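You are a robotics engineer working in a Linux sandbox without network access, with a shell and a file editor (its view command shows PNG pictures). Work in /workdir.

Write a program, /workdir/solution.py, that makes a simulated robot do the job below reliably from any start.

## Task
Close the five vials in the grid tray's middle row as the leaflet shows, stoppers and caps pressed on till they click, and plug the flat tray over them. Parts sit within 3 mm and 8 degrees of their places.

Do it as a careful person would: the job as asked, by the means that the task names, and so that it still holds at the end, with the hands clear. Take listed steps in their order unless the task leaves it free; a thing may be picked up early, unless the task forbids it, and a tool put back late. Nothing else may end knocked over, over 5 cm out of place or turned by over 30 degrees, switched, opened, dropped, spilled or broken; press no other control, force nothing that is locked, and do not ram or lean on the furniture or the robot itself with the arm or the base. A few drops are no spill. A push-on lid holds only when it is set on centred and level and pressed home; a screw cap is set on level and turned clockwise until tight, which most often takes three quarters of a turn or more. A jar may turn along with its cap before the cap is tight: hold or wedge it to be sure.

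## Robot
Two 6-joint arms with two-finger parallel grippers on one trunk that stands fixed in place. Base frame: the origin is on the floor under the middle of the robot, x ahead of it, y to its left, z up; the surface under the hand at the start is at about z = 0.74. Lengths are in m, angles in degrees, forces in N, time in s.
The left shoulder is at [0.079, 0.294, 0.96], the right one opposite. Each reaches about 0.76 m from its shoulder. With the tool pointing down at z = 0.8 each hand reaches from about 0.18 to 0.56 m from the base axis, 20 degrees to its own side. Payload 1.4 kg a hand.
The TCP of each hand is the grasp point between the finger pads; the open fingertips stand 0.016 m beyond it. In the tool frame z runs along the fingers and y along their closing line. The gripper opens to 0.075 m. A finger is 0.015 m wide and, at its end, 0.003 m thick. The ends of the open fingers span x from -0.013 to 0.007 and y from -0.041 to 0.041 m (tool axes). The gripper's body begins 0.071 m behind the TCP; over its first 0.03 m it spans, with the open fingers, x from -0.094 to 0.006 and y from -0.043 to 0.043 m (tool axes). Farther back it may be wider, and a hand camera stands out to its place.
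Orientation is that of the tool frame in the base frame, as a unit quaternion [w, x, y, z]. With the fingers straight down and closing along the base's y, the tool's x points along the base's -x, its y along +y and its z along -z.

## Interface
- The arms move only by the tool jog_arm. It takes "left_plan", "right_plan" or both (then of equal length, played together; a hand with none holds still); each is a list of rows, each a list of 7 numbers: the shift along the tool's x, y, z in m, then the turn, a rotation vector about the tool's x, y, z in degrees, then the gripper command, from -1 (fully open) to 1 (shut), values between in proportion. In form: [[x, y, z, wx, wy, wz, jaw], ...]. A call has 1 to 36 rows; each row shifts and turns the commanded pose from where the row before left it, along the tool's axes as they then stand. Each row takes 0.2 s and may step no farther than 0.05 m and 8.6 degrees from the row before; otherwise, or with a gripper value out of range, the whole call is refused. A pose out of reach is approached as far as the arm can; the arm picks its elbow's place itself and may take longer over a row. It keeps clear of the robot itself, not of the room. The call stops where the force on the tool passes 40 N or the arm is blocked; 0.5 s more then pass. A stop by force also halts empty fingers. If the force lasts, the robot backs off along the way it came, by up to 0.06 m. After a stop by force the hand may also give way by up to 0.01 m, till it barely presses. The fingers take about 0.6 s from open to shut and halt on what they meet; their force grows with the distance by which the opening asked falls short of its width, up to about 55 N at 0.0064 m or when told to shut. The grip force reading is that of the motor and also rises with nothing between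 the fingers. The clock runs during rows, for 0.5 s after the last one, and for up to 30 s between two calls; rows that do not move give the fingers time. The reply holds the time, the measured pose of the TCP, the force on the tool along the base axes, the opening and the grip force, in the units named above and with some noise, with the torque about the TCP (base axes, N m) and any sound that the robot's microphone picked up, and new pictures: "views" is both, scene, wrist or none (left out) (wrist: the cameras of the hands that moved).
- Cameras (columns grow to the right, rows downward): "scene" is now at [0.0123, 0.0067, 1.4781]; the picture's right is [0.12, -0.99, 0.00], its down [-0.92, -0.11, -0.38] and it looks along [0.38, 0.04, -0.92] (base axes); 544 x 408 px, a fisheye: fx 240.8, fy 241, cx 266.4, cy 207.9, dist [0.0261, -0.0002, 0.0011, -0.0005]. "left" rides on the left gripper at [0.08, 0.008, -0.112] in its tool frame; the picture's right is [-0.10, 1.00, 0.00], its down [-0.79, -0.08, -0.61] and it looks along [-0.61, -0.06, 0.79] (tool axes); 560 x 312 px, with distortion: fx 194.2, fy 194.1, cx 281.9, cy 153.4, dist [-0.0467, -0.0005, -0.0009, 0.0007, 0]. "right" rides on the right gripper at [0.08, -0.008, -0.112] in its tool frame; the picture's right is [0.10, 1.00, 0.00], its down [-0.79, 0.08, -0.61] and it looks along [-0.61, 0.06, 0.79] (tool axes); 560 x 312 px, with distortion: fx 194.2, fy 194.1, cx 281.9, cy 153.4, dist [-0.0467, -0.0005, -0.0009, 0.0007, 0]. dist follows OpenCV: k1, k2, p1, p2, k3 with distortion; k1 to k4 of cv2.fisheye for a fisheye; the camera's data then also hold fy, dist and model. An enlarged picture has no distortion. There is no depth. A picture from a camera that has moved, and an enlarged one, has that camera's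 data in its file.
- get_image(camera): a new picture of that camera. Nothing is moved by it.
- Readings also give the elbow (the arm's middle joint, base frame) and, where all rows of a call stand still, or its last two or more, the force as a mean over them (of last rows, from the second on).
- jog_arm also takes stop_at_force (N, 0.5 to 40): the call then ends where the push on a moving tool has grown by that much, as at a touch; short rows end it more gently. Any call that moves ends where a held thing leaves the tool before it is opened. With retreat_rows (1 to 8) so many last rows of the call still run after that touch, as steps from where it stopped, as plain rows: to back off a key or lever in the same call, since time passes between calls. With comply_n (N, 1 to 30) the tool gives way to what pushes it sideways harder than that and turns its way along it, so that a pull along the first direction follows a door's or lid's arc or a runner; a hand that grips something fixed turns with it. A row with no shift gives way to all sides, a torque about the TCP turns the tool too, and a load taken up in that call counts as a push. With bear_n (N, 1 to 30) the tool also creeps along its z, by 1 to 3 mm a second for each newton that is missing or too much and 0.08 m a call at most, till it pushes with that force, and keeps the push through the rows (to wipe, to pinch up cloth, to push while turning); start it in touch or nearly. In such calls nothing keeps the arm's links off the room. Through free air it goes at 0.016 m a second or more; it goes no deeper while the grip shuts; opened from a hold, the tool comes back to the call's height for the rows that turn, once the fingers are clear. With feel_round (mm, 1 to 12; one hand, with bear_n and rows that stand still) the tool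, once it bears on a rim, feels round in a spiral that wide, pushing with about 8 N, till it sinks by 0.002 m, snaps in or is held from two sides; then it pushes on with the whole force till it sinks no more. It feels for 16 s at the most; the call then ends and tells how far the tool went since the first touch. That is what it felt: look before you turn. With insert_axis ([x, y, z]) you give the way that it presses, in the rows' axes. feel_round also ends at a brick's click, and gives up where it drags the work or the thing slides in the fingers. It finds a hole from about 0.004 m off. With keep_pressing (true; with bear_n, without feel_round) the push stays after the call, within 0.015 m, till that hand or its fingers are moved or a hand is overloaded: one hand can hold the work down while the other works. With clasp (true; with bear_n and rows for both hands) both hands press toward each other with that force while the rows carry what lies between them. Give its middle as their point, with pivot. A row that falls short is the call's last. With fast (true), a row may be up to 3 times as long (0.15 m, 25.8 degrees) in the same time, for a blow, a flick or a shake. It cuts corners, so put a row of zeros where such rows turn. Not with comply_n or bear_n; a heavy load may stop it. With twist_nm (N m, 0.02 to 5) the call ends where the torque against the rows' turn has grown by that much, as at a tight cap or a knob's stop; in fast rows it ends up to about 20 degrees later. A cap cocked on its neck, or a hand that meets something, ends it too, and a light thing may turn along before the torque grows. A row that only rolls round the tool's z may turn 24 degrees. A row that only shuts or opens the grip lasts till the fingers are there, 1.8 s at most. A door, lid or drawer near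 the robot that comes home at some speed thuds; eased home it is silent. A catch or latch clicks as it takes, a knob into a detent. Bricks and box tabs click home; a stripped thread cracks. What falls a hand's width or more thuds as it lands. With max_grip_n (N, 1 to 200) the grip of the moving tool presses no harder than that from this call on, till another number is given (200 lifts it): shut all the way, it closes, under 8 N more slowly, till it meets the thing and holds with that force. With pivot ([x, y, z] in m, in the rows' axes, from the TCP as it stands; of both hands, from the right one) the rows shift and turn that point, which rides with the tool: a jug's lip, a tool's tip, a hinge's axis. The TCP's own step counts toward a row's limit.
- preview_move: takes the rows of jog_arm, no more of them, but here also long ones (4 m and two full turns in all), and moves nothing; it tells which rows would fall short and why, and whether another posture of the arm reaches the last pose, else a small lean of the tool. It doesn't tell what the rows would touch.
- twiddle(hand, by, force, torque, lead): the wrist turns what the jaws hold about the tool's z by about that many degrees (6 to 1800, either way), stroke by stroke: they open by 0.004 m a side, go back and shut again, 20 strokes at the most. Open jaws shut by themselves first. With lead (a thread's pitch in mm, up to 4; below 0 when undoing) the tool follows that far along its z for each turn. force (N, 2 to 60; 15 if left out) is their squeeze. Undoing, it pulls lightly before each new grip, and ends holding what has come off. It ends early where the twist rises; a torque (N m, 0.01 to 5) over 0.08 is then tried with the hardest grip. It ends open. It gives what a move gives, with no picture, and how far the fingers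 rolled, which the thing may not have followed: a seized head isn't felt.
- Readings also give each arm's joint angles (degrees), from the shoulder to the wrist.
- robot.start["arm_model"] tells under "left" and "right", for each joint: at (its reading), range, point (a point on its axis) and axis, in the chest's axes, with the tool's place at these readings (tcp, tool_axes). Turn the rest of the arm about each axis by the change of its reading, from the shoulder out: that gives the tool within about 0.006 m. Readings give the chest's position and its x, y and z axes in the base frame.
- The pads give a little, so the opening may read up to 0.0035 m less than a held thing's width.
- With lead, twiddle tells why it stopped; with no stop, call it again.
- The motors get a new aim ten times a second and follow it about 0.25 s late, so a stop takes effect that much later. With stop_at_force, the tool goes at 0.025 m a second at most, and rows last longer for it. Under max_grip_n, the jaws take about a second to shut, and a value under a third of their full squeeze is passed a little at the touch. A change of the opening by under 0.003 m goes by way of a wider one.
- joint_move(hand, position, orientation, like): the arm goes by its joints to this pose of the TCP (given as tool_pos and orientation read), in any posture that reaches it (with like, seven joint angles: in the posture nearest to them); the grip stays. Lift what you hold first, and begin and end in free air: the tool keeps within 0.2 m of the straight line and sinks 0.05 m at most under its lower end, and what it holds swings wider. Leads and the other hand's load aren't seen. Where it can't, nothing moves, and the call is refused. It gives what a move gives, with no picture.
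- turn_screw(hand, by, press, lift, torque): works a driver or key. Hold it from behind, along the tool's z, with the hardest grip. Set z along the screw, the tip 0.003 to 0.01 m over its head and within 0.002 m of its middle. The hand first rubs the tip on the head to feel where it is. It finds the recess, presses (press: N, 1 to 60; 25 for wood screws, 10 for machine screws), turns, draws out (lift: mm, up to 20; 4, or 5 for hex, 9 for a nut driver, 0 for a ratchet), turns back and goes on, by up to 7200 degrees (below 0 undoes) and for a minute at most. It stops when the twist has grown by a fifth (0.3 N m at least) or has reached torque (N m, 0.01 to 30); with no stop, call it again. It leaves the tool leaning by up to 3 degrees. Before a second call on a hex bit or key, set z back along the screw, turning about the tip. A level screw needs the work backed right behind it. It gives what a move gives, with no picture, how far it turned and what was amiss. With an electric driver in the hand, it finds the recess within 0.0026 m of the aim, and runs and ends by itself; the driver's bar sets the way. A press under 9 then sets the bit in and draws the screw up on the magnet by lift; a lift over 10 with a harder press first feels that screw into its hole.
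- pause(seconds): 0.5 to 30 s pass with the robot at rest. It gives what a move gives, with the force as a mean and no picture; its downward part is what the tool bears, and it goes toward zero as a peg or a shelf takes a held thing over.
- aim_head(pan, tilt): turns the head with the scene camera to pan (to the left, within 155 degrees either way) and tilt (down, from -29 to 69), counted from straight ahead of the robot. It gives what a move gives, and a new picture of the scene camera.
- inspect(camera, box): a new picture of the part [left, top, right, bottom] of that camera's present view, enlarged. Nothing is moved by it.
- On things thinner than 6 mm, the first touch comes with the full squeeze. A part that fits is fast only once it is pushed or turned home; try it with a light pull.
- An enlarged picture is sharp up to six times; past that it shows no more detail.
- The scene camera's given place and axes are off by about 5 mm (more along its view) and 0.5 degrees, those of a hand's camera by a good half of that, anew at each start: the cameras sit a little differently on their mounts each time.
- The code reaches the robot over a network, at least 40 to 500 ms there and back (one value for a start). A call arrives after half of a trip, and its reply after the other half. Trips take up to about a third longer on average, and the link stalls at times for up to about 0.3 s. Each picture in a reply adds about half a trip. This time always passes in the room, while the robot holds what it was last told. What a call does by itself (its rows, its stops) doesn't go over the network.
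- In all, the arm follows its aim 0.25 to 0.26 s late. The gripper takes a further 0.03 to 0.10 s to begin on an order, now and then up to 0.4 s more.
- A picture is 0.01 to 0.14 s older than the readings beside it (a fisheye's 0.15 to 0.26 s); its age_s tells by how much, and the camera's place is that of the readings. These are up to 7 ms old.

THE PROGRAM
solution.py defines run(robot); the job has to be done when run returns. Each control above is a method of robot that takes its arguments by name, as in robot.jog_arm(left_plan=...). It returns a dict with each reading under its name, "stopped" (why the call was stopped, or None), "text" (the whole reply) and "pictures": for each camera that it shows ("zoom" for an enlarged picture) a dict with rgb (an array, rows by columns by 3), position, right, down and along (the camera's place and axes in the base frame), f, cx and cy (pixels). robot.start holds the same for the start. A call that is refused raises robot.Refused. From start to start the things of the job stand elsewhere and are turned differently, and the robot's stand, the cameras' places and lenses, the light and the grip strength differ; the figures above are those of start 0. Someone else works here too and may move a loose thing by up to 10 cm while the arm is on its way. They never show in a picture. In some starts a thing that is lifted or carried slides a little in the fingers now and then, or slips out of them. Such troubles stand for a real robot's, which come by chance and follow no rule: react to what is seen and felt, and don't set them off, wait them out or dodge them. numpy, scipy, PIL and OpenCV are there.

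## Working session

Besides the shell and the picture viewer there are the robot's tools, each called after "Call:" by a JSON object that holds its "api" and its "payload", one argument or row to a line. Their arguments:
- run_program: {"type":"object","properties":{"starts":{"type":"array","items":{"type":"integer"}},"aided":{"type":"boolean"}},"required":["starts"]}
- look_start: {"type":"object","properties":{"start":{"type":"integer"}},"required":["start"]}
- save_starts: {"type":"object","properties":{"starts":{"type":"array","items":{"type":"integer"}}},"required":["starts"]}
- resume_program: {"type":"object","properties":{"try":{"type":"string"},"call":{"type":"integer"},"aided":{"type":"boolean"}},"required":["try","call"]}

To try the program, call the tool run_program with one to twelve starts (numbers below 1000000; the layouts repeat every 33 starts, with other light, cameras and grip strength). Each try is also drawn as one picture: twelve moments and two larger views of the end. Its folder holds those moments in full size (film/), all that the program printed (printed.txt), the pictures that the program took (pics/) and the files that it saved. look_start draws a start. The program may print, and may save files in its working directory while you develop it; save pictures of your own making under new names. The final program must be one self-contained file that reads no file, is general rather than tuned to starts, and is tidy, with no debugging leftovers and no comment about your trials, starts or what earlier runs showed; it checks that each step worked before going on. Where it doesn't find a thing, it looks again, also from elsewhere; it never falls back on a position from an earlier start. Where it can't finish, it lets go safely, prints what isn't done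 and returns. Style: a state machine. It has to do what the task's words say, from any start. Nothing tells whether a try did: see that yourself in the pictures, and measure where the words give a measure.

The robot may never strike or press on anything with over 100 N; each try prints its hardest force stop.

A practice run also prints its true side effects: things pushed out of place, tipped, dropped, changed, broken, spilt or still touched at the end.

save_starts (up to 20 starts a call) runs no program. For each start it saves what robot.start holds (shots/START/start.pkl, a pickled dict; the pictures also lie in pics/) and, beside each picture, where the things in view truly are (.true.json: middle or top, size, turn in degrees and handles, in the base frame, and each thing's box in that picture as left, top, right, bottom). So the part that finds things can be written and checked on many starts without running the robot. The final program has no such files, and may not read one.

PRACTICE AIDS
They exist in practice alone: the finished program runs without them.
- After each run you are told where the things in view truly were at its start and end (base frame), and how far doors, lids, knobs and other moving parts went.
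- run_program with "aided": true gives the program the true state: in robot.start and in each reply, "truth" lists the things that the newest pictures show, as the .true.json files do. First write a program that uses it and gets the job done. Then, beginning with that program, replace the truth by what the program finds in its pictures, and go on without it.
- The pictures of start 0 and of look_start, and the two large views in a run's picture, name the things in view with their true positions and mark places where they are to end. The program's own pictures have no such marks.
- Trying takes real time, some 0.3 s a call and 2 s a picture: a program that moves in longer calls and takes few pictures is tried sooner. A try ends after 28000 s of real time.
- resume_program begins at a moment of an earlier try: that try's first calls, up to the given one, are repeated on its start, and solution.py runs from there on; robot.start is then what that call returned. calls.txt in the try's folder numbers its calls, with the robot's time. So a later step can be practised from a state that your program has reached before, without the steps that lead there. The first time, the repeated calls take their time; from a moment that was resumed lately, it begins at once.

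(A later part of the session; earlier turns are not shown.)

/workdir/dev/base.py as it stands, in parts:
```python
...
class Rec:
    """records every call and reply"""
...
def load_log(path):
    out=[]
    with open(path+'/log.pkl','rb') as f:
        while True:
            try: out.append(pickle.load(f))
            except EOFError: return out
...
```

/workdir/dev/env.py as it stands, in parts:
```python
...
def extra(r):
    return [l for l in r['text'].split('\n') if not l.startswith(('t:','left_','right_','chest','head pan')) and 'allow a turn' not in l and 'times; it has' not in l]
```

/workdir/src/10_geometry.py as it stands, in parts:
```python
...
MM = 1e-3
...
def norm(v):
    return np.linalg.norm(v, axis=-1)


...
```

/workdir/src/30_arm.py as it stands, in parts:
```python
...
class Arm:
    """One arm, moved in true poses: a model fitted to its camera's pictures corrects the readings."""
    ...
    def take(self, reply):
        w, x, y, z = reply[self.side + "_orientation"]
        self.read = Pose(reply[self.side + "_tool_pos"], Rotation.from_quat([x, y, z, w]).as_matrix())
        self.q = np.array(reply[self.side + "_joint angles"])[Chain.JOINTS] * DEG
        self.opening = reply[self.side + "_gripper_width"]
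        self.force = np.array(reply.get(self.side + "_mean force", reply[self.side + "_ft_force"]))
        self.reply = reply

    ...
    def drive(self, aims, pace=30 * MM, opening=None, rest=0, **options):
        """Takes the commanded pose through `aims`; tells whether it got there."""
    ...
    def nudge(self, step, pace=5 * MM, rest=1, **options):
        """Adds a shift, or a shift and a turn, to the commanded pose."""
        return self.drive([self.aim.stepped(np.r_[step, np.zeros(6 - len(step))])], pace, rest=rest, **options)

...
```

```bash
cd /workdir && cat dev/e_common.py dev/e1.py dev/env.py dev/build.sh dev/exp_head.py dev/ed.py
```

```text
def setup(robot,sides):
    A={h:Arm(robot,h) for h in ('left','right')}
    park={'left':Pose([0.16,0.55,1.0],leaning(65*DEG,10*DEG)),'right':Pose([0.16,-0.55,1.0],leaning(-65*DEG,10*DEG))}
    for h in A: A[h].go(park[h])
    r=robot.aim_head(pan=0,tilt=66); S=View(r['pictures']['scene'])
    TR={(t['name'],tuple(t['centre'])):t for t in r['truth']+robot.start['truth']}
    t=[t for t in TR.values() if 'grid' in t['name']][0]
    v=View(robot.inspect(camera='scene',box=S.box_around(np.array(t['centre']),0.16))['pictures']['zoom'])
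    m=find_tray(v,np.array(t['centre']),0.05,[.05,.05,1e-4,1e-3,1e-3,.2]); T=m.pose; off=np.r_[(T.p-t['centre'])[:2],0]
    for h in sides:
        a=A[h]; out=[]
        for i,(dx,dy,z,dh,p) in enumerate(((-.08,0,.90,0,25),(-.07,.06,.84,-35,25),(-.05,-.05,.84,35,35),(-.02,0,.86,0,45),(-.12,0,.84,0,10),(-.05,0,.84,-20,30))):
            P=np.r_[T.p[:2]+[dx,dy],z]; hd=bearing(P-a.chain.points[0])
            while True:
                g=Pose(P,leaning(hd+dh*DEG,p*DEG)); q=a.chain.solve(g)
                if q is not None and q[2]>30*DEG and q[3]<80*DEG: break
                P=P-0.01*turn(Z*hd)@X
            a.go(g,rest=4)
            if i==0: print(h,'mount',a.find_mount(),(a.mount.p-a.given_mount.p)*1e3)
            v=a.look(); m=find_tray(v,T.p,0.05,[.05]*3+[.1]*3)
            if m: out=a.learn(T@m.pose.inverse@v.tool)
        print(h,'cal',out,a.errors[:6]/DEG)
        a.go(a.pose+Z*0.04)
        if h!=sides[-1]: a.go(park[h])
    return A,T,[(k[0],np.r_[k[1][:2],TABLE]+off) for k in TR],park,S
KIND={'vial':(VIAL,vial_outline,greyness,0.04,29*MM,7*MM),'stopper':(STOPPER,STOPPER.outline,darkness,0.05,11*MM,5*MM),'cap':(CAP,CAP.outline,blueness,0.06,8*MM,5.5*MM)}
def pad_point(pitch,depth):
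    """tool point `depth` above the lowest corner, in the middle of the pad's level section"""
    up=leaning(0,pitch).T@Z; back=np.linspace(0,.03,61)[:,None]; x=np.linspace(-.03,FINGER_FLAT,74)[None]
    P=np.stack(np.broadcast_arrays(x,0*x,FINGER_TIP-back),-1)[x>=finger_flare(back)]; h=P@up; h-=h.min()
    return P[abs(h-depth)<0.3*MM].mean(0)
def see(a,kind,guess,radius,spread,axes=None,search=None):
    sh,ol,feat,con,gh,dep=KIND[kind]
    v=a.look_at(guess(Z*sh.height/2),max(sh.height/2,sh.radius)+radius); im=feat(v.rgb)
    st=seek(v,im,ol,guess,search or radius,con)
    return match_edges(v,im,ol,guess,spread,(2*MM,MM,.5*MM,.3*MM),con,axes,st)
def pick(a,kind,p,heading,pitch,force=200):
    sh,ol,feat,con,gh,dep=KIND[kind]; R=leaning(heading,pitch); pp=pad_point(pitch,dep)
    G=lambda p:Pose(p+Z*gh-R@pp,R)
    a.go(Pose(np.r_[G(p).p[:2],0.86],R),G(p)+Z*(sh.height-gh+0.02),opening=2*sh.radius+0.016,rest=3)
    m=see(a,kind,Pose(p),0.018,[.02,.02,.02,.01,.01,1e-4]); print(kind,'seen',(m.pose.p-p)*1e3,round(m.share,2),m.count); p=m.pose.p
    a.settle(G(p)+Z*(sh.height-gh+0.012),2*MM,pp,4)
    a.nudge(G(p).p+Z*3*MM-a.pose.p,pace=8*MM); a.settle(G(p)+Z*2*MM,1.5*MM,pp,4)
    m=see(a,kind,Pose(p),0.007,[.02,.02,.02,.01,.01,1e-4]); print('  near',(m.pose.p-p)*1e3,round(m.share,2),m.count); p=m.pose.p
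    t=a.reply['t']; ok=a.settle(G(p),0.8*MM,pp); print('  settle',ok,round(a.reply['t']-t),(a.pose(pp)-G(p)(pp))*1e3)
    a.grip(0,force); m=see(a,kind,Pose(p),0.007,[.02,.02,.02,.1,.1,1e-4]); print('  gripped',a.opening,(m.pose.p-p)*1e3,round(m.pose.tilt/DEG,1),round(m.share,2),m.count)
    held=a.pose.inverse@m.pose
    a.go(a.pose+Z*0.02,Pose(np.r_[a.pose.p[:2],0.86],R),pace=0.02)
    return held
def tell(a,tag,ref,held):
    r=a.reply; print('   ',tag,((a.pose@held).p-ref)*1e3,'F',a.force,'w',a.opening,r['stopped'] or '',[l for l in r['text'].split('\n') if not l.startswith(('t:','left_','right_','chest','head pan')) and 'allow a turn' not in l] or '')
def truth(a,kind,ref):
    r=a.robot.get_image(camera=a.side); t=min((t for t in r['truth'] if t['name'].endswith(kind)),key=lambda t:norm(np.array(t['centre'])-ref),default=None)
    print('    TRUTH',t and (t['centre'],t['tilt'],t['foot_top_z']),[t['centre'] for t in r['truth'] if 'grid' in t['name']])
def hover(a,kind,held,T,k,z,heading,pitch):
    R=leaning(heading,pitch); G=lambda T,held,dz:Pose(T(HOLES[k])+Z*(z+dz)-R@held.p,R)
    a.go(Pose(np.r_[G(T,held,0).p[:2],0.86],R),G(T,held,0.012),rest=3); a.settle(G(T,held,0.005),1.5*MM,held.p,4)
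    v=a.look(); m=match_edges(v,whiteness(v.rgb),tray_outline,T,[.02,.02,.02,.02,.02,.1],(4*MM,2*MM,0,0),0.08)
    print('  tray',(m.pose(HOLES[k])-T(HOLES[k]))*1e3,round(m.pose.tilt/DEG,1),round(m.share,2),m.count); T=m.pose
    g=a.pose@held; m=see(a,kind,g,0.007,[.02,.02,.02,.1,.1,1e-4],search=0.004); print('  held',(m.pose.p-g.p)*1e3,round(m.pose.tilt/DEG,1),round(m.share,2),m.count)
    if m.share>0.6: held=a.pose.inverse@m.pose
    t=a.reply['t']; ok=a.settle(G(T,held,0.003),np.array([.5,.5,1.5])*MM,held.p,15); ref=T(HOLES[k])+Z*z; tell(a,f'settled {ok} {a.reply["t"]-t:.0f}',ref,held)
    return held,ref
def run(robot):
    robot=Rec(robot); A,T,things,park,S=setup(robot,('right','left')); a=A['left']; base=a.chain.points[0]
    for k,pitch in ((3,20*DEG),(2,40*DEG)):
      for kind,z in (('vial',0),('stopper',None),('cap',None)):
        c=[t for t in things if t[0].endswith(kind)]; t=min(c,key=lambda t:norm(t[1]-base) if kind=='vial' else -min(norm(t[1]-0.07*unit(t[1]-base)*[1,1,0]-u[1]) for u in things if u[0].endswith('vial')))
        things=[u for u in things if u is not t]
        held=pick(a,kind,t[1],bearing(t[1]-base),pitch)
        hd=0.5*bearing(T(HOLES[k])-base)
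        held,ref=hover(a,kind,held,T,k,top if z is None else z,hd,pitch); aim=a.aim
        for i in range(20):
            a.nudge(-Z*(3 if kind=='vial' else 2)*MM,rest=0); tell(a,'down',ref,held)
            if a.force[2]>8: break
        a.look_at(ref,0.025)
        a.nudge(Z*5*MM); a.grip(a.opening+8*MM); a.go(a.pose+Z*0.025,pace=0.01); truth(a,kind,ref); a.look_at(ref,0.025)
        if kind=='vial':
            r=robot.get_image(camera='left'); top=min((t for t in r['truth'] if t['name'].endswith(kind)),key=lambda t:norm(np.array(t['centre'])-ref))['foot_top_z'][1]-TRAY_TOP
        else:
            a.grip(4*MM); tip=Pose([FINGER_FLAT-MM,0,FINGER_TIP]); R=a.pose.R; G=Pose(ref+Z*0.016-R@tip.p,R); a.go(G); a.settle(G,MM,tip.p)
            for i in range(25):
                a.nudge(-Z*3*MM,rest=0); tell(a,'press',ref,tip)
                if a.force[2]>31 or a.reply['stopped'] or 'click' in a.reply['text']: break
            a.go(G+Z*0.01,pace=0.01); truth(a,kind,ref); a.look_at(ref,0.025)
            if kind=='stopper': top+=4*MM
        a.go(Pose(np.r_[a.pose.p[:2],0.86],a.pose.R))
import sys,glob; sys.path.insert(0,'/workdir/dev')
from base import load_log,quat_R
from mont import mont
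from plot import plot
for _f in sorted(glob.glob('/workdir/src/*.py')): exec(compile(open(_f).read(),_f,'exec'))
np.set_printoptions(suppress=True,precision=2,linewidth=200)
def draw(v,pts,col=(255,0,0),im=None,k=1):
    if im is None: im=cv2.resize(v.rgb.astype('uint8'),None,fx=k,fy=k,interpolation=cv2.INTER_CUBIC)
    for p in (v.project(pts)+.5)*k-.5:
        if abs(p).max()<1e4: cv2.circle(im,(int(round(p[0])),int(round(p[1]))),1,col,-1)
    return im
def extra(r):
    return [l for l in r['text'].split('\n') if not l.startswith(('t:','left_','right_','chest','head pan')) and 'allow a turn' not in l and 'times; it has' not in l]
#!/bin/bash
cd /workdir; cat src/*.py > solution.py
if [ -n "$1" ]; then cat dev/exp_head.py "$@" >> solution.py; fi
python3 -m py_compile solution.py


import sys; sys.path.insert(0,'/workdir/dev')
from base import Rec
np.set_printoptions(suppress=True,precision=1,linewidth=200)
def sub(path,*pairs):
    s=open(path).read()
    for a,b in zip(pairs[::2],pairs[1::2]):
        assert s.count(a)==1,(s.count(a),a)
        s=s.replace(a,b)
    open(path,'w').write(s)
def between(path,a,b,new):
    s=open(path).read(); i=s.index(a); j=s.index(b,i) if b else len(s)
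    open(path,'w').write(s[:i]+new+s[j:])
```

```bash
cd /workdir && cat dev/base.py dev/mont.py dev/plot.py; ls runs/010_start4 runs/010_start4/pics | head -120; python3 - <<'E'
import sys; sys.path.insert(0,'dev')
from env import *
L=load_log('runs/010_start4')
for i,(n,k,r) in enumerate(L):
    e=extra(r) if isinstance(r,dict) and 'text' in r else None
    if e and any('heard' in x for x in e): print(i,n,e)
print(len(L))
E
```

```text
import numpy as np, pickle, time
from scipy.spatial.transform import Rotation as Rot
def quat_R(q): return Rot.from_quat([q[1],q[2],q[3],q[0]]).as_matrix()
def rv_R(v): return Rot.from_rotvec(v).as_matrix()
def R_rv(R): return Rot.from_matrix(R).as_rotvec()
def tool_R(yaw,pitch):
    """fingers down, leaning by pitch toward heading yaw"""
    return rv_R([0,0,np.radians(yaw)])@rv_R([0,-np.radians(pitch),0])@np.diag([-1.,1,-1])
class Kin:
    J=[0,1,3,4,5,6]
    def __init__(s,m,chest):
        s.at=np.radians(np.array(m['at'])[s.J]); s.rng=np.radians(np.array(m['range'])[s.J])
        s.pt=np.array(m['point'])[s.J]+chest; a=np.array(m['axis'])[s.J]; s.ax=a/np.linalg.norm(a,axis=1)[:,None]
        s.tcp=np.array(m['tcp'])+chest; u,_,v=np.linalg.svd(np.array(m['tool_axes']).T); s.R=u@v
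    def fk(s,q,jac=False):
        R=np.eye(3);t=np.zeros(3);A=[];P=[]
        for i in range(6):
            A.append(R@s.ax[i]);P.append(R@s.pt[i]+t)
            Ri=rv_R(s.ax[i]*(q[i]-s.at[i])); t=t+R@(s.pt[i]-Ri@s.pt[i]); R=R@Ri
        p=R@s.tcp+t; Rt=R@s.R
        if jac:
            A=np.array(A);P=np.array(P)
            return p,Rt,np.vstack([np.cross(A,p-P).T,A.T])
        return p,Rt
    def ik(s,p,R,q=None):
        q=s.at.copy() if q is None else q.copy()
        for _ in range(60):
            p0,R0,J=s.fk(q,True); e=np.r_[p-p0,0.2*R_rv(R@R0.T)]
            if np.linalg.norm(e)<1e-5: break
            J[3:]*=0.2
            d=J.T@np.linalg.solve(J@J.T+1e-5*np.eye(6),e); d*=min(1,0.3/np.abs(d).max())
            q=np.clip(q+d,s.rng[:,0],s.rng[:,1])
        return q,np.linalg.norm(e)
def project(c,P):
    P=np.asarray(P,float); d=(P-c['position'])@np.array([c['right'],c['down'],c['along']]).T
    x,y=d[...,0]/d[...,2],d[...,1]/d[...,2]
    m=c.get('model')
    if m=='fisheye':
        r=np.hypot(x,y)+1e-12; th=np.arctan(r);k=c['dist']; s=th*(1+k[0]*th**2+k[1]*th**4+k[2]*th**6+k[3]*th**8)/r; x,y=x*s,y*s
    elif m=='radial':
        k=c['dist'];r2=x*x+y*y;s=1+k[0]*r2+k[1]*r2**2+k[4]*r2**3
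        x,y=x*s+2*k[2]*x*y+k[3]*(r2+2*x*x),y*s+k[2]*(r2+2*y*y)+2*k[3]*x*y
    return np.stack([c['cx']+c['f']*x,c['cy']+c.get('fy',c['f'])*y],-1)
def ray(c,uv):
    uv=np.asarray(uv,float); x=(uv[...,0]-c['cx'])/c['f']; y=(uv[...,1]-c['cy'])/c.get('fy',c['f'])
    if c.get('model'):
        import cv2
        K=np.array([[c['f'],0,c['cx']],[0,c['fy'],c['cy']],[0,0,1.]])
        fn=cv2.fisheye.undistortPoints if c['model']=='fisheye' else cv2.undistortPoints
        o=fn(uv.reshape(-1,1,2),K,np.array(c['dist'],float)).reshape(uv.shape); x,y=o[...,0],o[...,1]
    return np.stack([x,y,np.ones_like(x)],-1)@np.array([c['right'],c['down'],c['along']])
def on_plane(c,uv,z):
    d=ray(c,uv); p=np.array(c['position']); return p+d*((z-p[2])/d[...,2])[...,None]
def rows_between(p0,R0,p1,R1,jaw,step=0.04,turn=7.0,n=None):
    rv=R_rv(R0.T@R1)
    if n is None: n=max(1,int(np.ceil(np.linalg.norm(p1-p0)/step)),int(np.ceil(np.degrees(np.linalg.norm(rv))/turn)))
    rows=[];R=R0
    for i in range(n):
        rows.append([*map(float,R.T@(p1-p0)/n),*map(float,np.degrees(rv)/n),float(jaw)]); R=R@rv_R(rv/n)
    return rows
class Rec:
    """records every call and reply"""
    def __init__(s,robot): s.r=robot; s.log=[('start',{},robot.start)]; s.start=robot.start; s.Refused=robot.Refused; s.f=open('log.pkl','wb'); pickle.dump(s.log[0],s.f)
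    def __getattr__(s,n):
        def f(**k):
            t=time.time(); r=getattr(s.r,n)(**k); r['wall']=time.time()-t
            pickle.dump((n,k,r),s.f); s.f.flush(); return r
        return f
def load_log(path):
    out=[]
    with open(path+'/log.pkl','rb') as f:
        while True:
            try: out.append(pickle.load(f))
            except EOFError: return out
def zoom_box(c,P,radius):
    """box of camera c whose enlargement is a square window about P"""
    A=np.array([c['right'],c['down'],c['along']]); d=A@(np.array(P)-c['position']); m=d[:2]/d[2]; h=radius/d[2]
    return window_box(c,m,h)
def window_box(c,m,h):
    A=np.array([c['right'],c['down'],c['along']])
    want=np.r_[m-h,m+h]; px=lambda x,y: project(c,c['position']+np.array([x,y,1])@A)
    box=np.array([px(m[0]-h,m[1])[0],px(m[0],m[1]-h)[1],px(m[0]+h,m[1])[0],px(m[0],m[1]+h)[1]])
    for _ in range(8):
        d=ray(c,box[[[0,1],[2,1],[0,3],[2,3]]])@A.T; d=d[:,:2]/d[:,2:]
        box+=0.5*c['f']*(want-np.r_[d.min(0),d.max(0)])/(1+(m@m if c['model']=='fisheye' else 0))
    H,W=c['rgb'].shape[:2]
    return [int(round(v)) for v in np.clip(box,0,[W,H,W,H])]
class Hand:
    def __init__(s,robot,h):
        s.r=robot;s.h=h;s.last=robot.start;s.jaw=-1 if robot.start[h+'_gripper_width']>0.07 else 1; s.sync()
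    def pose(s,r=None):
        r=r or s.last; return np.array(r[s.h+'_tool_pos']),quat_R(r[s.h+'_orientation'])
    def sync(s): s.p,s.R=s.pose()
    def go(s,p,R=None,jaw=None,step=0.03,turn=6,hold=0,n=None,**k):
        p=np.array(p,float); R=s.R if R is None else R; s.jaw=s.jaw if jaw is None else jaw
        rows=rows_between(s.p,s.R,p,R,s.jaw,step,turn,n)+[[0,0,0,0,0,0,s.jaw]]*hold
        for i in range(0,len(rows),36):
            s.last=s.r.jog_arm(**{s.h+'_plan':rows[i:i+36]},**{'views':'none',**k})
        s.p,s.R=p,R; return s.last
    def show(s,tag=''):
        p,R=s.pose(); r=s.last
        print(tag,'t',r['t'],'cmd',np.round(s.p*1e3,1),'err',np.round((p-s.p)*1e3,1),np.round(np.degrees(R_rv(R@s.R.T)),1),'F',r[s.h+'_ft_force'],'w',r[s.h+'_gripper_width'],r['stopped'] or '')
import sys
from PIL import Image, ImageDraw
import numpy as np
def mont(ims,out='/workdir/pics/a.png',cols=3,size=None,labels=None):
    ims=[Image.open(x) if isinstance(x,str) else (Image.fromarray(np.ascontiguousarray(x)) if isinstance(x,np.ndarray) else x) for x in ims]
    if size: ims=[i.resize((size,int(i.height*size/i.width)),Image.LANCZOS) for i in ims]
    w=max(i.width for i in ims);h=max(i.height for i in ims); cols=min(cols,len(ims))
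    W=Image.new('RGB',(w*cols,h*((len(ims)+cols-1)//cols)))
    for i,im in enumerate(ims):
        W.paste(im,(w*(i%cols),h*(i//cols)))
        if labels: ImageDraw.Draw(W).text((w*(i%cols)+3,h*(i//cols)+3),str(labels[i]),fill=(255,255,0),font_size=14,stroke_width=1,stroke_fill=(0,0,0))
    W.save(out)
if __name__=='__main__':
    cols=int(sys.argv[1]);size=int(sys.argv[2]); f=sys.argv[3:]
    mont(f,cols=cols,size=size or None,labels=[x.split('/')[-1][:-4] for x in f])
import numpy as np, cv2
COL=[(220,0,0),(0,150,0),(0,0,255),(200,120,0),(160,0,160),(0,160,160),(0,0,0)]
def plot(Y,title='',X=None,w=420,h=260,dots=True):
    Y=np.array(Y,float); Y=Y[:,None] if Y.ndim==1 else Y; X=np.arange(len(Y)) if X is None else np.array(X)
    im=np.full((h,w,3),255,'uint8'); lo,hi=np.nanmin(Y),np.nanmax(Y)+1e-9
    f=lambda x,y:(int(45+(x-X.min())/(np.ptp(X)+1e-9)*(w-55)),int(h-18-(y-lo)/(hi-lo)*(h-40)))
    for v in np.linspace(lo,hi,5): cv2.line(im,f(X.min(),v),f(X.max(),v),(225,)*3); cv2.putText(im,f'{v:.2f}',(0,f(0,v)[1]+4),0,0.38,(0,0,0))
    for v in np.linspace(X.min(),X.max(),4): cv2.putText(im,f'{v:.1f}',(f(v,0)[0]-25,h-3),0,0.38,(0,0,0))
    for k in range(Y.shape[1]):
        P=np.array([f(x,y) for x,y in zip(X,Y[:,k])]); cv2.polylines(im,[P],False,COL[k%7],1,cv2.LINE_AA)
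        if dots:
            for p in P: cv2.circle(im,tuple(map(int,p)),1,COL[k%7],-1)
    cv2.putText(im,title,(50,14),0,0.45,(0,0,0)); return im
runs/010_start4:
calls.txt
film
film.png
log.pkl
pics
printed.txt
solution.py

runs/010_start4/pics:
000_left.json
000_left.png
000_right.json
000_right.png
000_scene.json
000_scene.png
004_scene.json
004_scene.png
005_zoom.json
005_zoom.png
008_zoom.json
008_zoom.png
009_right.json
009_right.png
011_right.json
011_right.png
014_right.json
014_right.png
016_right.json
016_right.png
019_right.json
019_right.png
021_right.json
021_right.png
027_zoom.json
027_zoom.png
028_left.json
028_left.png
030_left.json
030_left.png
033_left.json
033_left.png
035_left.json
035_left.png
038_left.json
038_left.png
040_left.json
040_left.png
044_zoom.json
044_zoom.png
050_zoom.json
050_zoom.png
054_zoom.json
054_zoom.png
063_left.json
063_left.png
064_zoom.json
064_zoom.png
084_zoom.json
084_zoom.png
089_left.json
089_left.png
090_zoom.json
090_zoom.png
091_left.json
091_left.png
094_zoom.json
094_zoom.png
100_zoom.json
100_zoom.png
114_zoom.json
114_zoom.png
121_left.json
121_left.png
122_zoom.json
122_zoom.png
134_zoom.json
134_zoom.png
139_left.json
139_left.png
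140_zoom.json
140_zoom.png
164_left.json
164_left.png
165_zoom.json
165_zoom.png
169_zoom.json
169_zoom.png
174_zoom.json
174_zoom.png
178_zoom.json
178_zoom.png
184_left.json
184_left.png
185_zoom.json
185_zoom.png
209_zoom.json
209_zoom.png
213_left.json
213_left.png
214_zoom.json
214_zoom.png
237_left.json
237_left.png
238_zoom.json
238_zoom.png
128 jog_arm ['heard: snap']
211
```

```bash
cd /workdir/runs/010_start4/pics && python3 /workdir/dev/mont.py 4 480 008_zoom.png 027_zoom.png 044_zoom.png 050_zoom.png 054_zoom.png 063_left.png 064_zoom.png 084_zoom.png 090_zoom.png 094_zoom.png 100_zoom.png 114_zoom.png 122_zoom.png 134_zoom.png 140_zoom.png 165_zoom.png 169_zoom.png 174_zoom.png 178_zoom.png 184_left.png 185_zoom.png 209_zoom.png 214_zoom.png 238_zoom.png
```

```text
(no output)
```

View /workdir/pics/a.png

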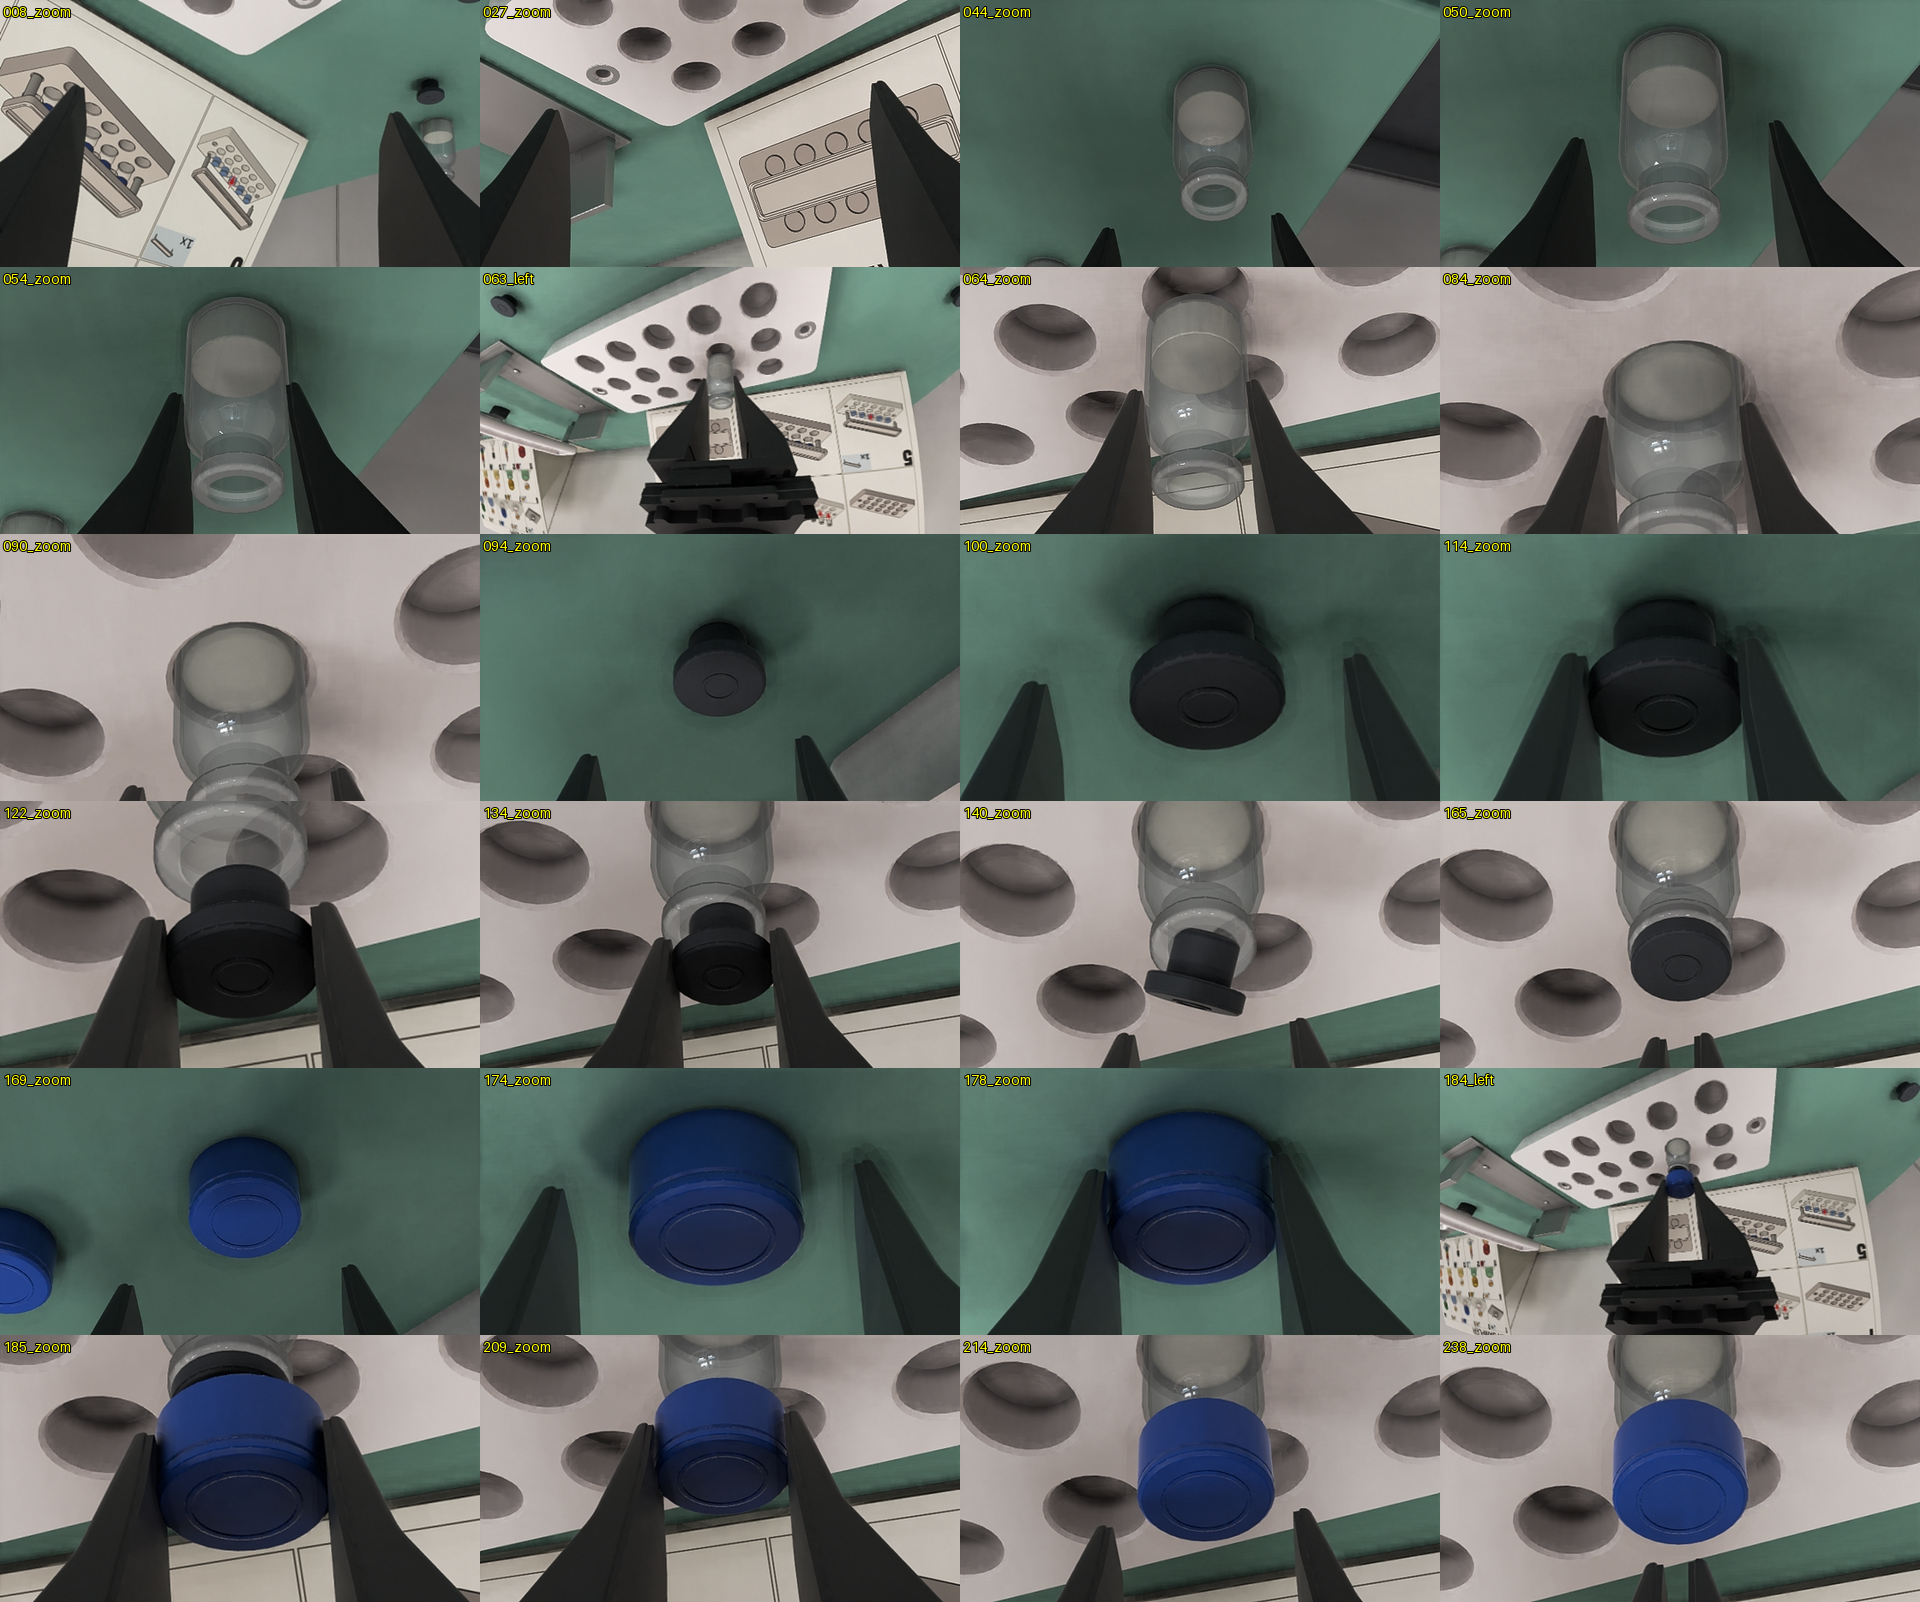

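```bash
cd /workdir && python3 - <<'E'
import sys; sys.path.insert(0,'dev')
from env import *
L=load_log('runs/010_start4')
for i,(n,k,r) in enumerate(L):
    if n=='get_image' and i>70:
        print(i,[t for t in r['truth'] if abs(t['centre'][0]-.529)<.01 and abs(t['centre'][1]-.099)<.01])
print(L[128][2]['text'])
print({k:v for k,v in L[128][2].items() if k not in('text','pictures','truth')}.keys())
print(L[-1][2]['text'])
E
tail -5 runs/010_start4/calls.txt; cat shots/4/*/000_scene.true.json 2>/dev/null | head -c 1500; ls shots/4 shots/4/pics
```

```text
73 [{'name': 'powder vial', 'centre': [0.529, 0.099, 0.776], 'size': [0.025, 0.025, 0.048], 'yaw': -140.0, 'tilt': 0, 'foot_top_z': [0.752, 0.8]}]
75 [{'name': 'powder vial', 'centre': [0.529, 0.099, 0.776], 'size': [0.025, 0.025, 0.048], 'yaw': -140.0, 'tilt': 0, 'foot_top_z': [0.752, 0.8]}]
101 [{'name': 'powder vial', 'centre': [0.529, 0.099, 0.776], 'size': [0.025, 0.025, 0.048], 'yaw': -140.0, 'tilt': 0, 'foot_top_z': [0.752, 0.8]}, {'name': 'long grey stopper', 'centre': [0.528, 0.1, 0.813], 'size': [0.019, 0.019, 0.013], 'yaw': -157.0, 'tilt': 0, 'foot_top_z': [0.806, 0.819]}]
117 [{'name': 'powder vial', 'centre': [0.529, 0.099, 0.776], 'size': [0.025, 0.025, 0.048], 'yaw': -140.0, 'tilt': 0, 'foot_top_z': [0.752, 0.8]}, {'name': 'long grey stopper', 'centre': [0.53, 0.098, 0.803], 'size': [0.019, 0.019, 0.013], 'yaw': -167.0, 'tilt': 40, 'foot_top_z': [0.79, 0.817]}]
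140 [{'name': 'powder vial', 'centre': [0.529, 0.099, 0.776], 'size': [0.025, 0.025, 0.048], 'yaw': -139.0, 'tilt': 0, 'foot_top_z': [0.752, 0.8]}, {'name': 'long grey stopper', 'centre': [0.529, 0.099, 0.798], 'size': [0.019, 0.019, 0.013], 'yaw': -155.0, 'tilt': 0, 'foot_top_z': [0.791, 0.804]}]
158 [{'name': 'powder vial', 'centre': [0.529, 0.099, 0.776], 'size': [0.025, 0.025, 0.048], 'yaw': -139.0, 'tilt': 0, 'foot_top_z': [0.752, 0.8]}, {'name': 'blue vial cap', 'centre': [0.527, 0.101, 0.817], 'size': [0.026, 0.026, 0.014], 'yaw': 69.0, 'tilt': 1, 'foot_top_z': [0.81, 0.825]}, {'name': 'long grey stopper', 'centre': [0.529, 0.099, 0.798], 'size': [0.019, 0.019, 0.013], 'yaw': -155.0, 'tilt': 0, 'foot_top_z': [0.791, 0.804]}]
185 [{'name': 'powder vial', 'centre': [0.529, 0.099, 0.776], 'size': [0.025, 0.025, 0.048], 'yaw': -139.0, 'tilt': 0, 'foot_top_z': [0.752, 0.8]}, {'name': 'blue vial cap', 'centre': [0.529, 0.099, 0.801], 'size': [0.026, 0.026, 0.014], 'yaw': 72.0, 'tilt': 0, 'foot_top_z': [0.794, 0.808]}]
207 [{'name': 'powder vial', 'centre': [0.53, 0.099, 0.776], 'size': [0.025, 0.025, 0.048], 'yaw': -139.0, 'tilt': 0, 'foot_top_z': [0.752, 0.8]}, {'name': 'blue vial cap', 'centre': [0.529, 0.099, 0.801], 'size': [0.026, 0.026, 0.014], 'yaw': 72.0, 'tilt': 0, 'foot_top_z': [0.794, 0.808]}]
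t: 154.1
left_tool_pos: [0.5244, 0.0933, 0.8234]
left_orientation: [0.186, 0.074, 0.98, -0.013]
left_ft_force: [5.9, -2.3, 8.8]
left_wrist_torque: [0.02, 0.13, 0.02]
left_gripper_width: 0.005
left_gripper_force: 0.0
left_joint angles: [24.6, 49.3, 0.0, 70.3, 39.7, 95.8, 14.8]
left_elbow: [0.2598, 0.2092, 1.1319]
right_tool_pos: [0.1643, -0.5485, 1.0003]
right_orientation: [0.06, 0.524, 0.849, -0.025]
right_ft_force: [0.9, -0.9, -0.4]
right_wrist_torque: [-0.01, -0.04, -0.01]
right_gripper_width: 0.0748
right_gripper_force: 0.2
right_joint angles: [-67.6, 2.5, 0.0, 96.6, 73.7, 88.3, -4.1]
right_elbow: [0.0708, -0.3287, 1.2243]
left joints allow a turn about the tool's z of: [130.0, -100.0]
chest position: [-0.0002, 0.0001, 0.9601]
chest axes: [[1.0, 0.0, 0.0002], [0.0, 1.0, 0.0], [-0.0002, 0.0, 1.0]]
head pan, tilt: [0.0, 66.0]
heard: snap
dict_keys(['stopped', 't', 'left_tool_pos', 'left_orientation', 'left_ft_force', 'left_wrist_torque', 'left_gripper_width', 'left_gripper_force', 'left_joint angles', 'left_elbow', 'right_tool_pos', 'right_orientation', 'right_ft_force', 'right_wrist_torque', 'right_gripper_width', 'right_gripper_force', 'right_joint angles', 'right_elbow', "left joints allow a turn about the tool's z of", 'chest position', 'chest axes', 'head pan, tilt', 'heard', 'wall'])
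t: 230.7
left_tool_pos: [0.3049, 0.2532, 0.8338]
left_orientation: [0.338, 0.04, 0.94, -0.018]
left_ft_force: [0.2, 0.4, 2.5]
left_wrist_torque: [0.07, 0.1, 0.07]
left_gripper_width: 0.0414
left_gripper_force: 0.0
left_joint angles: [12.8, -17.7, 0.0, 162.1, -3.6, 94.7, 6.3]
left_elbow: [0.002, 0.3131, 1.2118]
left hand out of reach, approached as far as the arm can: row 11 (row 11: the arm would meet the robot's body; short by 0.009 m and 0.0 degrees)
right_tool_pos: [0.1639, -0.5485, 1.0003]
right_orientation: [0.06, 0.524, 0.849, -0.025]
right_ft_force: [-0.1, -0.3, 0.0]
right_wrist_torque: [-0.02, -0.02, -0.02]
right_gripper_width: 0.0748
right_gripper_force: 0.0
right_joint angles: [-67.6, 2.5, 0.0, 96.6, 73.7, 88.3, -4.1]
right_elbow: [0.0708, -0.3287, 1.2243]
left joints allow a turn about the tool's z of: [120.0, -110.0]
chest position: [-0.0001, -0.0, 0.9601]
chest axes: [[1.0, 0.0, 0.0], [0.0, 1.0, 0.0], [0.0, 0.0, 1.0]]
head pan, tilt: [0.0, 66.0]
206 226.7 s jog_arm
207 226.8 s get_image
208 226.9 s inspect
209 227.8 s jog_arm
210 230.7 s jog_arm
{"time_s": 0.0, "things": [{"name": "long white grid tray", "centre": [0.531, 0.056, 0.754], "size": [0.274, 0.128, 0.028], "yaw": 94.0, "tilt": 0, "foot_top_z": [0.74, 0.768], "box": [294, 169, 369, 220]}, {"name": "powder vial", "centre": [0.418, 0.342, 0.764], "size": [0.025, 0.025, 0.048], "yaw": -56.0, "tilt": 0, "foot_top_z": [0.74, 0.788]}, {"name": "powder vial", "centre": [0.297, 0.387, 0.764], "size": [0.025, 0.025, 0.048], "yaw": -107.0, "tilt": 0, "foot_top_z": [0.74, 0.788], "box": [217, 193, 225, 205]}, {"name": "powder vial", "centre": [0.379, 0.258, 0.764], "size": [0.025, 0.025, 0.048], "yaw": -41.0, "tilt": 0, "foot_top_z": [0.74, 0.788], "box": [260, 193, 268, 205]}, {"name": "powder vial", "centre":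 [0.561, 0.39, 0.764], "size": [0.025, 0.025, 0.048], "yaw": 99.0, "tilt": 0, "foot_top_z": [0.74, 0.788]}, {"name": "powder vial", "centre": [0.321, 0.254, 0.764], "size": [0.025, 0.025, 0.048], "yaw": 176.0, "tilt": 0, "foot_top_z": [0.74, 0.788], "box": [253, 207, 260, 218]}, {"name": "flat white cover tray", "centre": [0.52, -0.264, 0.774], "size": [0.274, 0.054, 0.069], "yaw": -2.0, "tilt": 0, "foot_top_z": [0.74, 0.809], "box": [394, 226, 420, 272]}, {"name": "long grey stopper", "centre": [0.464, 0.247, 0.746], "size": [0.019, 0.019, 0.013], "yaw": -80.0, "tilt": 0, "foot_top_z": [0.74, 0.753]}, {"name": "blue vial cap", "centre": [0.392, -0.022, 0.747], "size": [0.026, 0.026, 0.014], "yaw": 38.0, "tilt": 0, "foot_top_z": [0.74, 0.754]}, {"name": "long grshots/4:
pics
start.pkl

shots/4/pics:
000_left.json
000_left.png
000_left.true.json
000_right.json
000_right.png
000_right.true.json
000_scene.json
000_scene.png
000_scene.true.json
```

```bash
cd /workdir && python3 - <<'E'
import sys; sys.path.insert(0,'dev')
from env import *
L=load_log('runs/010_start4')
for i,(n,k,r) in enumerate(L):
    if i in range(108,118) or i in range(124,131) or i in range(176,190) or i>204: print(i,n,r.get('t'),r.get('left_tool_pos'),r.get('left_ft_force'),r.get('left_gripper_width'),r.get('heard'), r['text'][:150].replace('\n','|') if n!='jog_arm' else '')
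E
cat > dev/e2.py <<'E'
def show(a,tag=''):
    r=a.reply; print(tag,r['t'],a.read.p*1e3,'F',a.force,'w',a.opening,r['stopped'] or '',[l for l in r['text'].split('\n') if not l.startswith(('t:','left_','right_','chest','head pan')) and 'allow a turn' not in l] or '')
def tr(a):
    r=a.robot.get_image(camera=a.side); print('   TRUTH',[(t['name'][-7:],t['centre'],t['tilt']) for t in r['truth'] if norm(np.array(t['centre'])-a.read.p)<0.06])
def run(robot):
    robot=Rec(robot); a=Arm(robot,'left'); a.asked_opening=0; show(a); tr(a)
    a.nudge(Z*8*MM); show(a,'lift'); tr(a)
    a.nudge(-Z*8*MM); show(a,'back'); tr(a)
    for f in (6,10,14,18,22,26,30):
        a.drive([],rest=10,bear_n=f); a.aim=a.read; show(a,f'bear {f}'); tr(a)
    a.nudge(Z*15*MM); show(a,'lift'); tr(a)
E
dev/build.sh dev/e2.py
```

```text
108 jog_arm 137.1 [0.522, 0.0953, 0.827] [7.0, -2.8, 2.2] 0.0173 None 
109 jog_arm 137.9 [0.5223, 0.0958, 0.8269] [4.5, -2.4, 2.0] 0.0173 None 
110 jog_arm 138.7 [0.5223, 0.0956, 0.8265] [0.6, 0.0, 3.3] 0.0173 None 
111 jog_arm 139.5 [0.5219, 0.0953, 0.8256] [5.4, -2.1, 7.5] 0.0173 None 
112 jog_arm 140.4 [0.522, 0.0953, 0.8249] [3.2, -1.3, 10.9] 0.0173 None 
113 inspect None None None None None 4.84 times; it has an f, cx and cy of its own
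114 jog_arm 141.8 [0.5222, 0.0951, 0.8263] [-3.1, 1.4, 2.3] 0.0173 None 
115 jog_arm 143.2 [0.5223, 0.0953, 0.8258] [-8.1, 3.8, 0.3] 0.0253 None 
116 jog_arm 144.4 [0.524, 0.0964, 0.8455] [2.5, -1.4, -2.9] 0.0253 None 
117 get_image None None None None None taken
124 jog_arm 150.7 [0.5247, 0.0929, 0.8327] [-0.4, -0.1, 3.5] 0.0049 None 
125 jog_arm 151.5 [0.5247, 0.0931, 0.8311] [-0.9, 0.7, 4.5] 0.0049 None 
126 jog_arm 152.3 [0.5228, 0.094, 0.8277] [-4.7, 3.2, 4.7] 0.0049 None 
127 jog_arm 153.2 [0.5247, 0.0938, 0.8246] [-1.3, 0.1, 4.2] 0.005 None 
128 jog_arm 154.1 [0.5244, 0.0933, 0.8234] [5.9, -2.3, 8.8] 0.005 snap 
129 jog_arm 154.9 [0.5249, 0.093, 0.8224] [2.8, -1.2, 11.4] 0.005 None 
130 jog_arm 155.7 [0.5256, 0.0936, 0.8216] [1.8, -1.4, 16.4] 0.005 None 
176 jog_arm 200.9 [0.5217, 0.0941, 0.8202] [0.0, -0.2, 2.3] 0.024 None 
177 jog_arm 201.7 [0.5222, 0.0942, 0.8176] [-0.8, 0.3, 3.1] 0.024 None 
178 jog_arm 202.6 [0.5223, 0.0943, 0.8172] [-0.7, 0.9, 4.8] 0.024 None 
179 jog_arm 203.4 [0.523, 0.0942, 0.8166] [-1.5, 0.8, 7.0] 0.024 None 
180 jog_arm 204.2 [0.5237, 0.0941, 0.8155] [-5.0, 2.0, 9.3] 0.024 None 
181 inspect None None None None None 4.64 times; it has an f, cx and cy of its own
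182 jog_arm 205.6 [0.5243, 0.0937, 0.8172] [-7.5, 3.6, 4.6] 0.024 None 
183 jog_arm 206.8 [0.5243, 0.0936, 0.8161] [-8.7, 3.7, 1.4] 0.0322 None 
184 jog_arm 208.0 [0.5277, 0.0931, 0.8357] [1.1, -0.6, -3.4] 0.0322 None 
185 get_image None None None None None taken
186 inspect None None None None None 4.83 times; it has an f, cx and cy of its own
187 jog_arm 209.8 [0.5262, 0.0929, 0.8362] [5.9, -3.3, -2.5] 0.0042 None 
188 jog_arm 210.6 [0.5262, 0.0922, 0.8389] [2.5, -1.1, -2.3] 0.0042 None 
189 jog_arm 211.7 [0.5254, 0.0921, 0.8418] [8.7, -4.6, -2.2] 0.0042 None 
205 jog_arm 224.8 [0.5191, 0.0948, 0.8151] [-8.8, 3.1, 31.6] 0.0042 None 
206 jog_arm 226.7 [0.5248, 0.0919, 0.8484] [2.5, -0.1, -3.6] 0.0042 None 
207 get_image None None None None None taken
208 inspect None None None None None 5.07 times; it has an f, cx and cy of its own
209 jog_arm 227.8 [0.5256, 0.0909, 0.8656] [1.6, 0.2, -2.9] 0.0042 None 
210 jog_arm 230.7 [0.3049, 0.2532, 0.8338] [0.2, 0.4, 2.5] 0.0414 None 
```

Call:
{"api": "resume_program", "payload": {
  "try": "010_start4",
  "call": 181,
  "aided": true
}}

```text
start 4: the program crashed; ended at 204 s after 0 calls; force stops 0; side effects: close cap0 is still touched; picture: runs/011_start4/film.png
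truly, at the start (base frame, m): long white grid tray middle [0.531, 0.056, 0.754], turned 94.0 degrees; powder vial middle [0.418, 0.342, 0.764], turned -56.0 degrees; powder vial middle [0.297, 0.387, 0.764], turned -107.0 degrees; powder vial middle [0.379, 0.258, 0.764], turned -41.0 degrees; powder vial middle [0.561, 0.39, 0.764], turned 99.0 degrees; powder vial middle [0.321, 0.254, 0.764], turned 176.0 degrees; flat white cover tray middle [0.52, -0.264, 0.774], turned -2.0 degrees; long grey stopper middle [0.464, 0.247, 0.746], turned -80.0 degrees; blue vial cap middle [0.392, -0.022, 0.747], turned 38.0 degrees; long grey stopper middle [0.421, 0.124, 0.746], turned 166.0 degrees; blue vial cap middle [0.329, 0.128, 0.747], turned 20.0 degrees; long grey stopper middle [0.426, 0.26, 0.746], turned -5.0 degrees; blue vial cap middle [0.311, -0.014, 0.747], turned -36.0 degrees; long grey stopper middle [0.428, -0.069, 0.746], turned 173.0 degrees; blue vial cap middle [0.343, 0.061, 0.747], turned -57.0 degrees; long grey stopper middle [0.535, 0.332, 0.746], turned 172.0 degrees
truly, at the end (base frame, m): long white grid tray middle [0.532, 0.056, 0.754], turned 94.0 degrees; powder vial middle [0.418, 0.342, 0.764], turned -56.0 degrees; powder vial middle [0.529, 0.099, 0.776], turned -139.0 degrees; powder vial middle [0.379, 0.258, 0.764], turned -41.0 degrees; powder vial middle [0.561, 0.39, 0.764], turned 99.0 degrees; powder vial middle [0.321, 0.254, 0.764], turned 176.0 degrees; flat white cover tray middle [0.52, -0.264, 0.774], turned -2.0 degrees; long grey stopper middle [0.464, 0.247, 0.746], turned -80.0 degrees; blue vial cap middle [0.53, 0.098, 0.801], turned 69.0 degrees; long grey stopper middle [0.421, 0.124, 0.746], turned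 166.0 degrees; blue vial cap middle [0.329, 0.128, 0.747], turned 20.0 degrees; long grey stopper middle [0.426, 0.26, 0.746], turned -5.0 degrees; blue vial cap middle [0.311, -0.014, 0.747], turned -36.0 degrees; long grey stopper middle [0.529, 0.098, 0.797], turned -155.0 degrees; blue vial cap middle [0.343, 0.061, 0.747], turned -57.0 degrees; blue vial cap middle [0.361, -0.077, 0.747], turned 93.0 degrees
Traceback (most recent call last):
  File "solution.py", line 629, in run
    robot=Rec(robot); a=Arm(robot,'left'); a.asked_opening=0; show(a); tr(a)
                        ~~~^^^^^^^^^^^^^^
  File "solution.py", line 505, in __init__
    self.lens = robot.start["pictures"][side]
                ~~~~~~~~~~~~~~~~~~~~~~~^^^^^^
KeyError: 'left'
```

```bash
cd /workdir && cat > dev/e_res.py <<'E'
import pickle
def show(a,tag=''):
    r=a.reply; print(tag,r['t'],a.read.p*1e3,'F',a.force,'w',a.opening,r['stopped'] or '',[l for l in r['text'].split('\n') if not l.startswith(('t:','left_','right_','chest','head pan')) and 'allow a turn' not in l] or '')
def tr(a):
    r=a.robot.get_image(camera=a.side); print('   TRUTH',[(t['name'][-7:],t['centre'],t['tilt']) for t in r['truth'] if norm(np.array(t['centre'])-a.read.p)<0.06])
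def resumed(robot,run,side):
    now=robot.start; robot=Rec(robot); robot.start=pickle.load(open(f'/workdir/runs/{run}/log.pkl','rb'))[2]
    a=Arm(robot,side); a.take(now); a.aim=a.read; a.asked_opening=0
    return robot,a
E
cat > dev/e2.py <<'E'
def run(robot):
    robot,a=resumed(robot,'010_start4','left'); show(a); tr(a)
    a.nudge(Z*14*MM); show(a,'lift'); tr(a)
    a.nudge(-Z*8*MM); show(a,'back'); tr(a)
    for f in (6,10,14,18,22,26,30):
        a.drive([],rest=10,bear_n=f); a.aim=a.read; show(a,f'bear {f}'); tr(a)
    a.nudge(Z*15*MM); show(a,'lift'); tr(a)
E
dev/build.sh dev/e_res.py dev/e2.py
```

```text
(no output)
```

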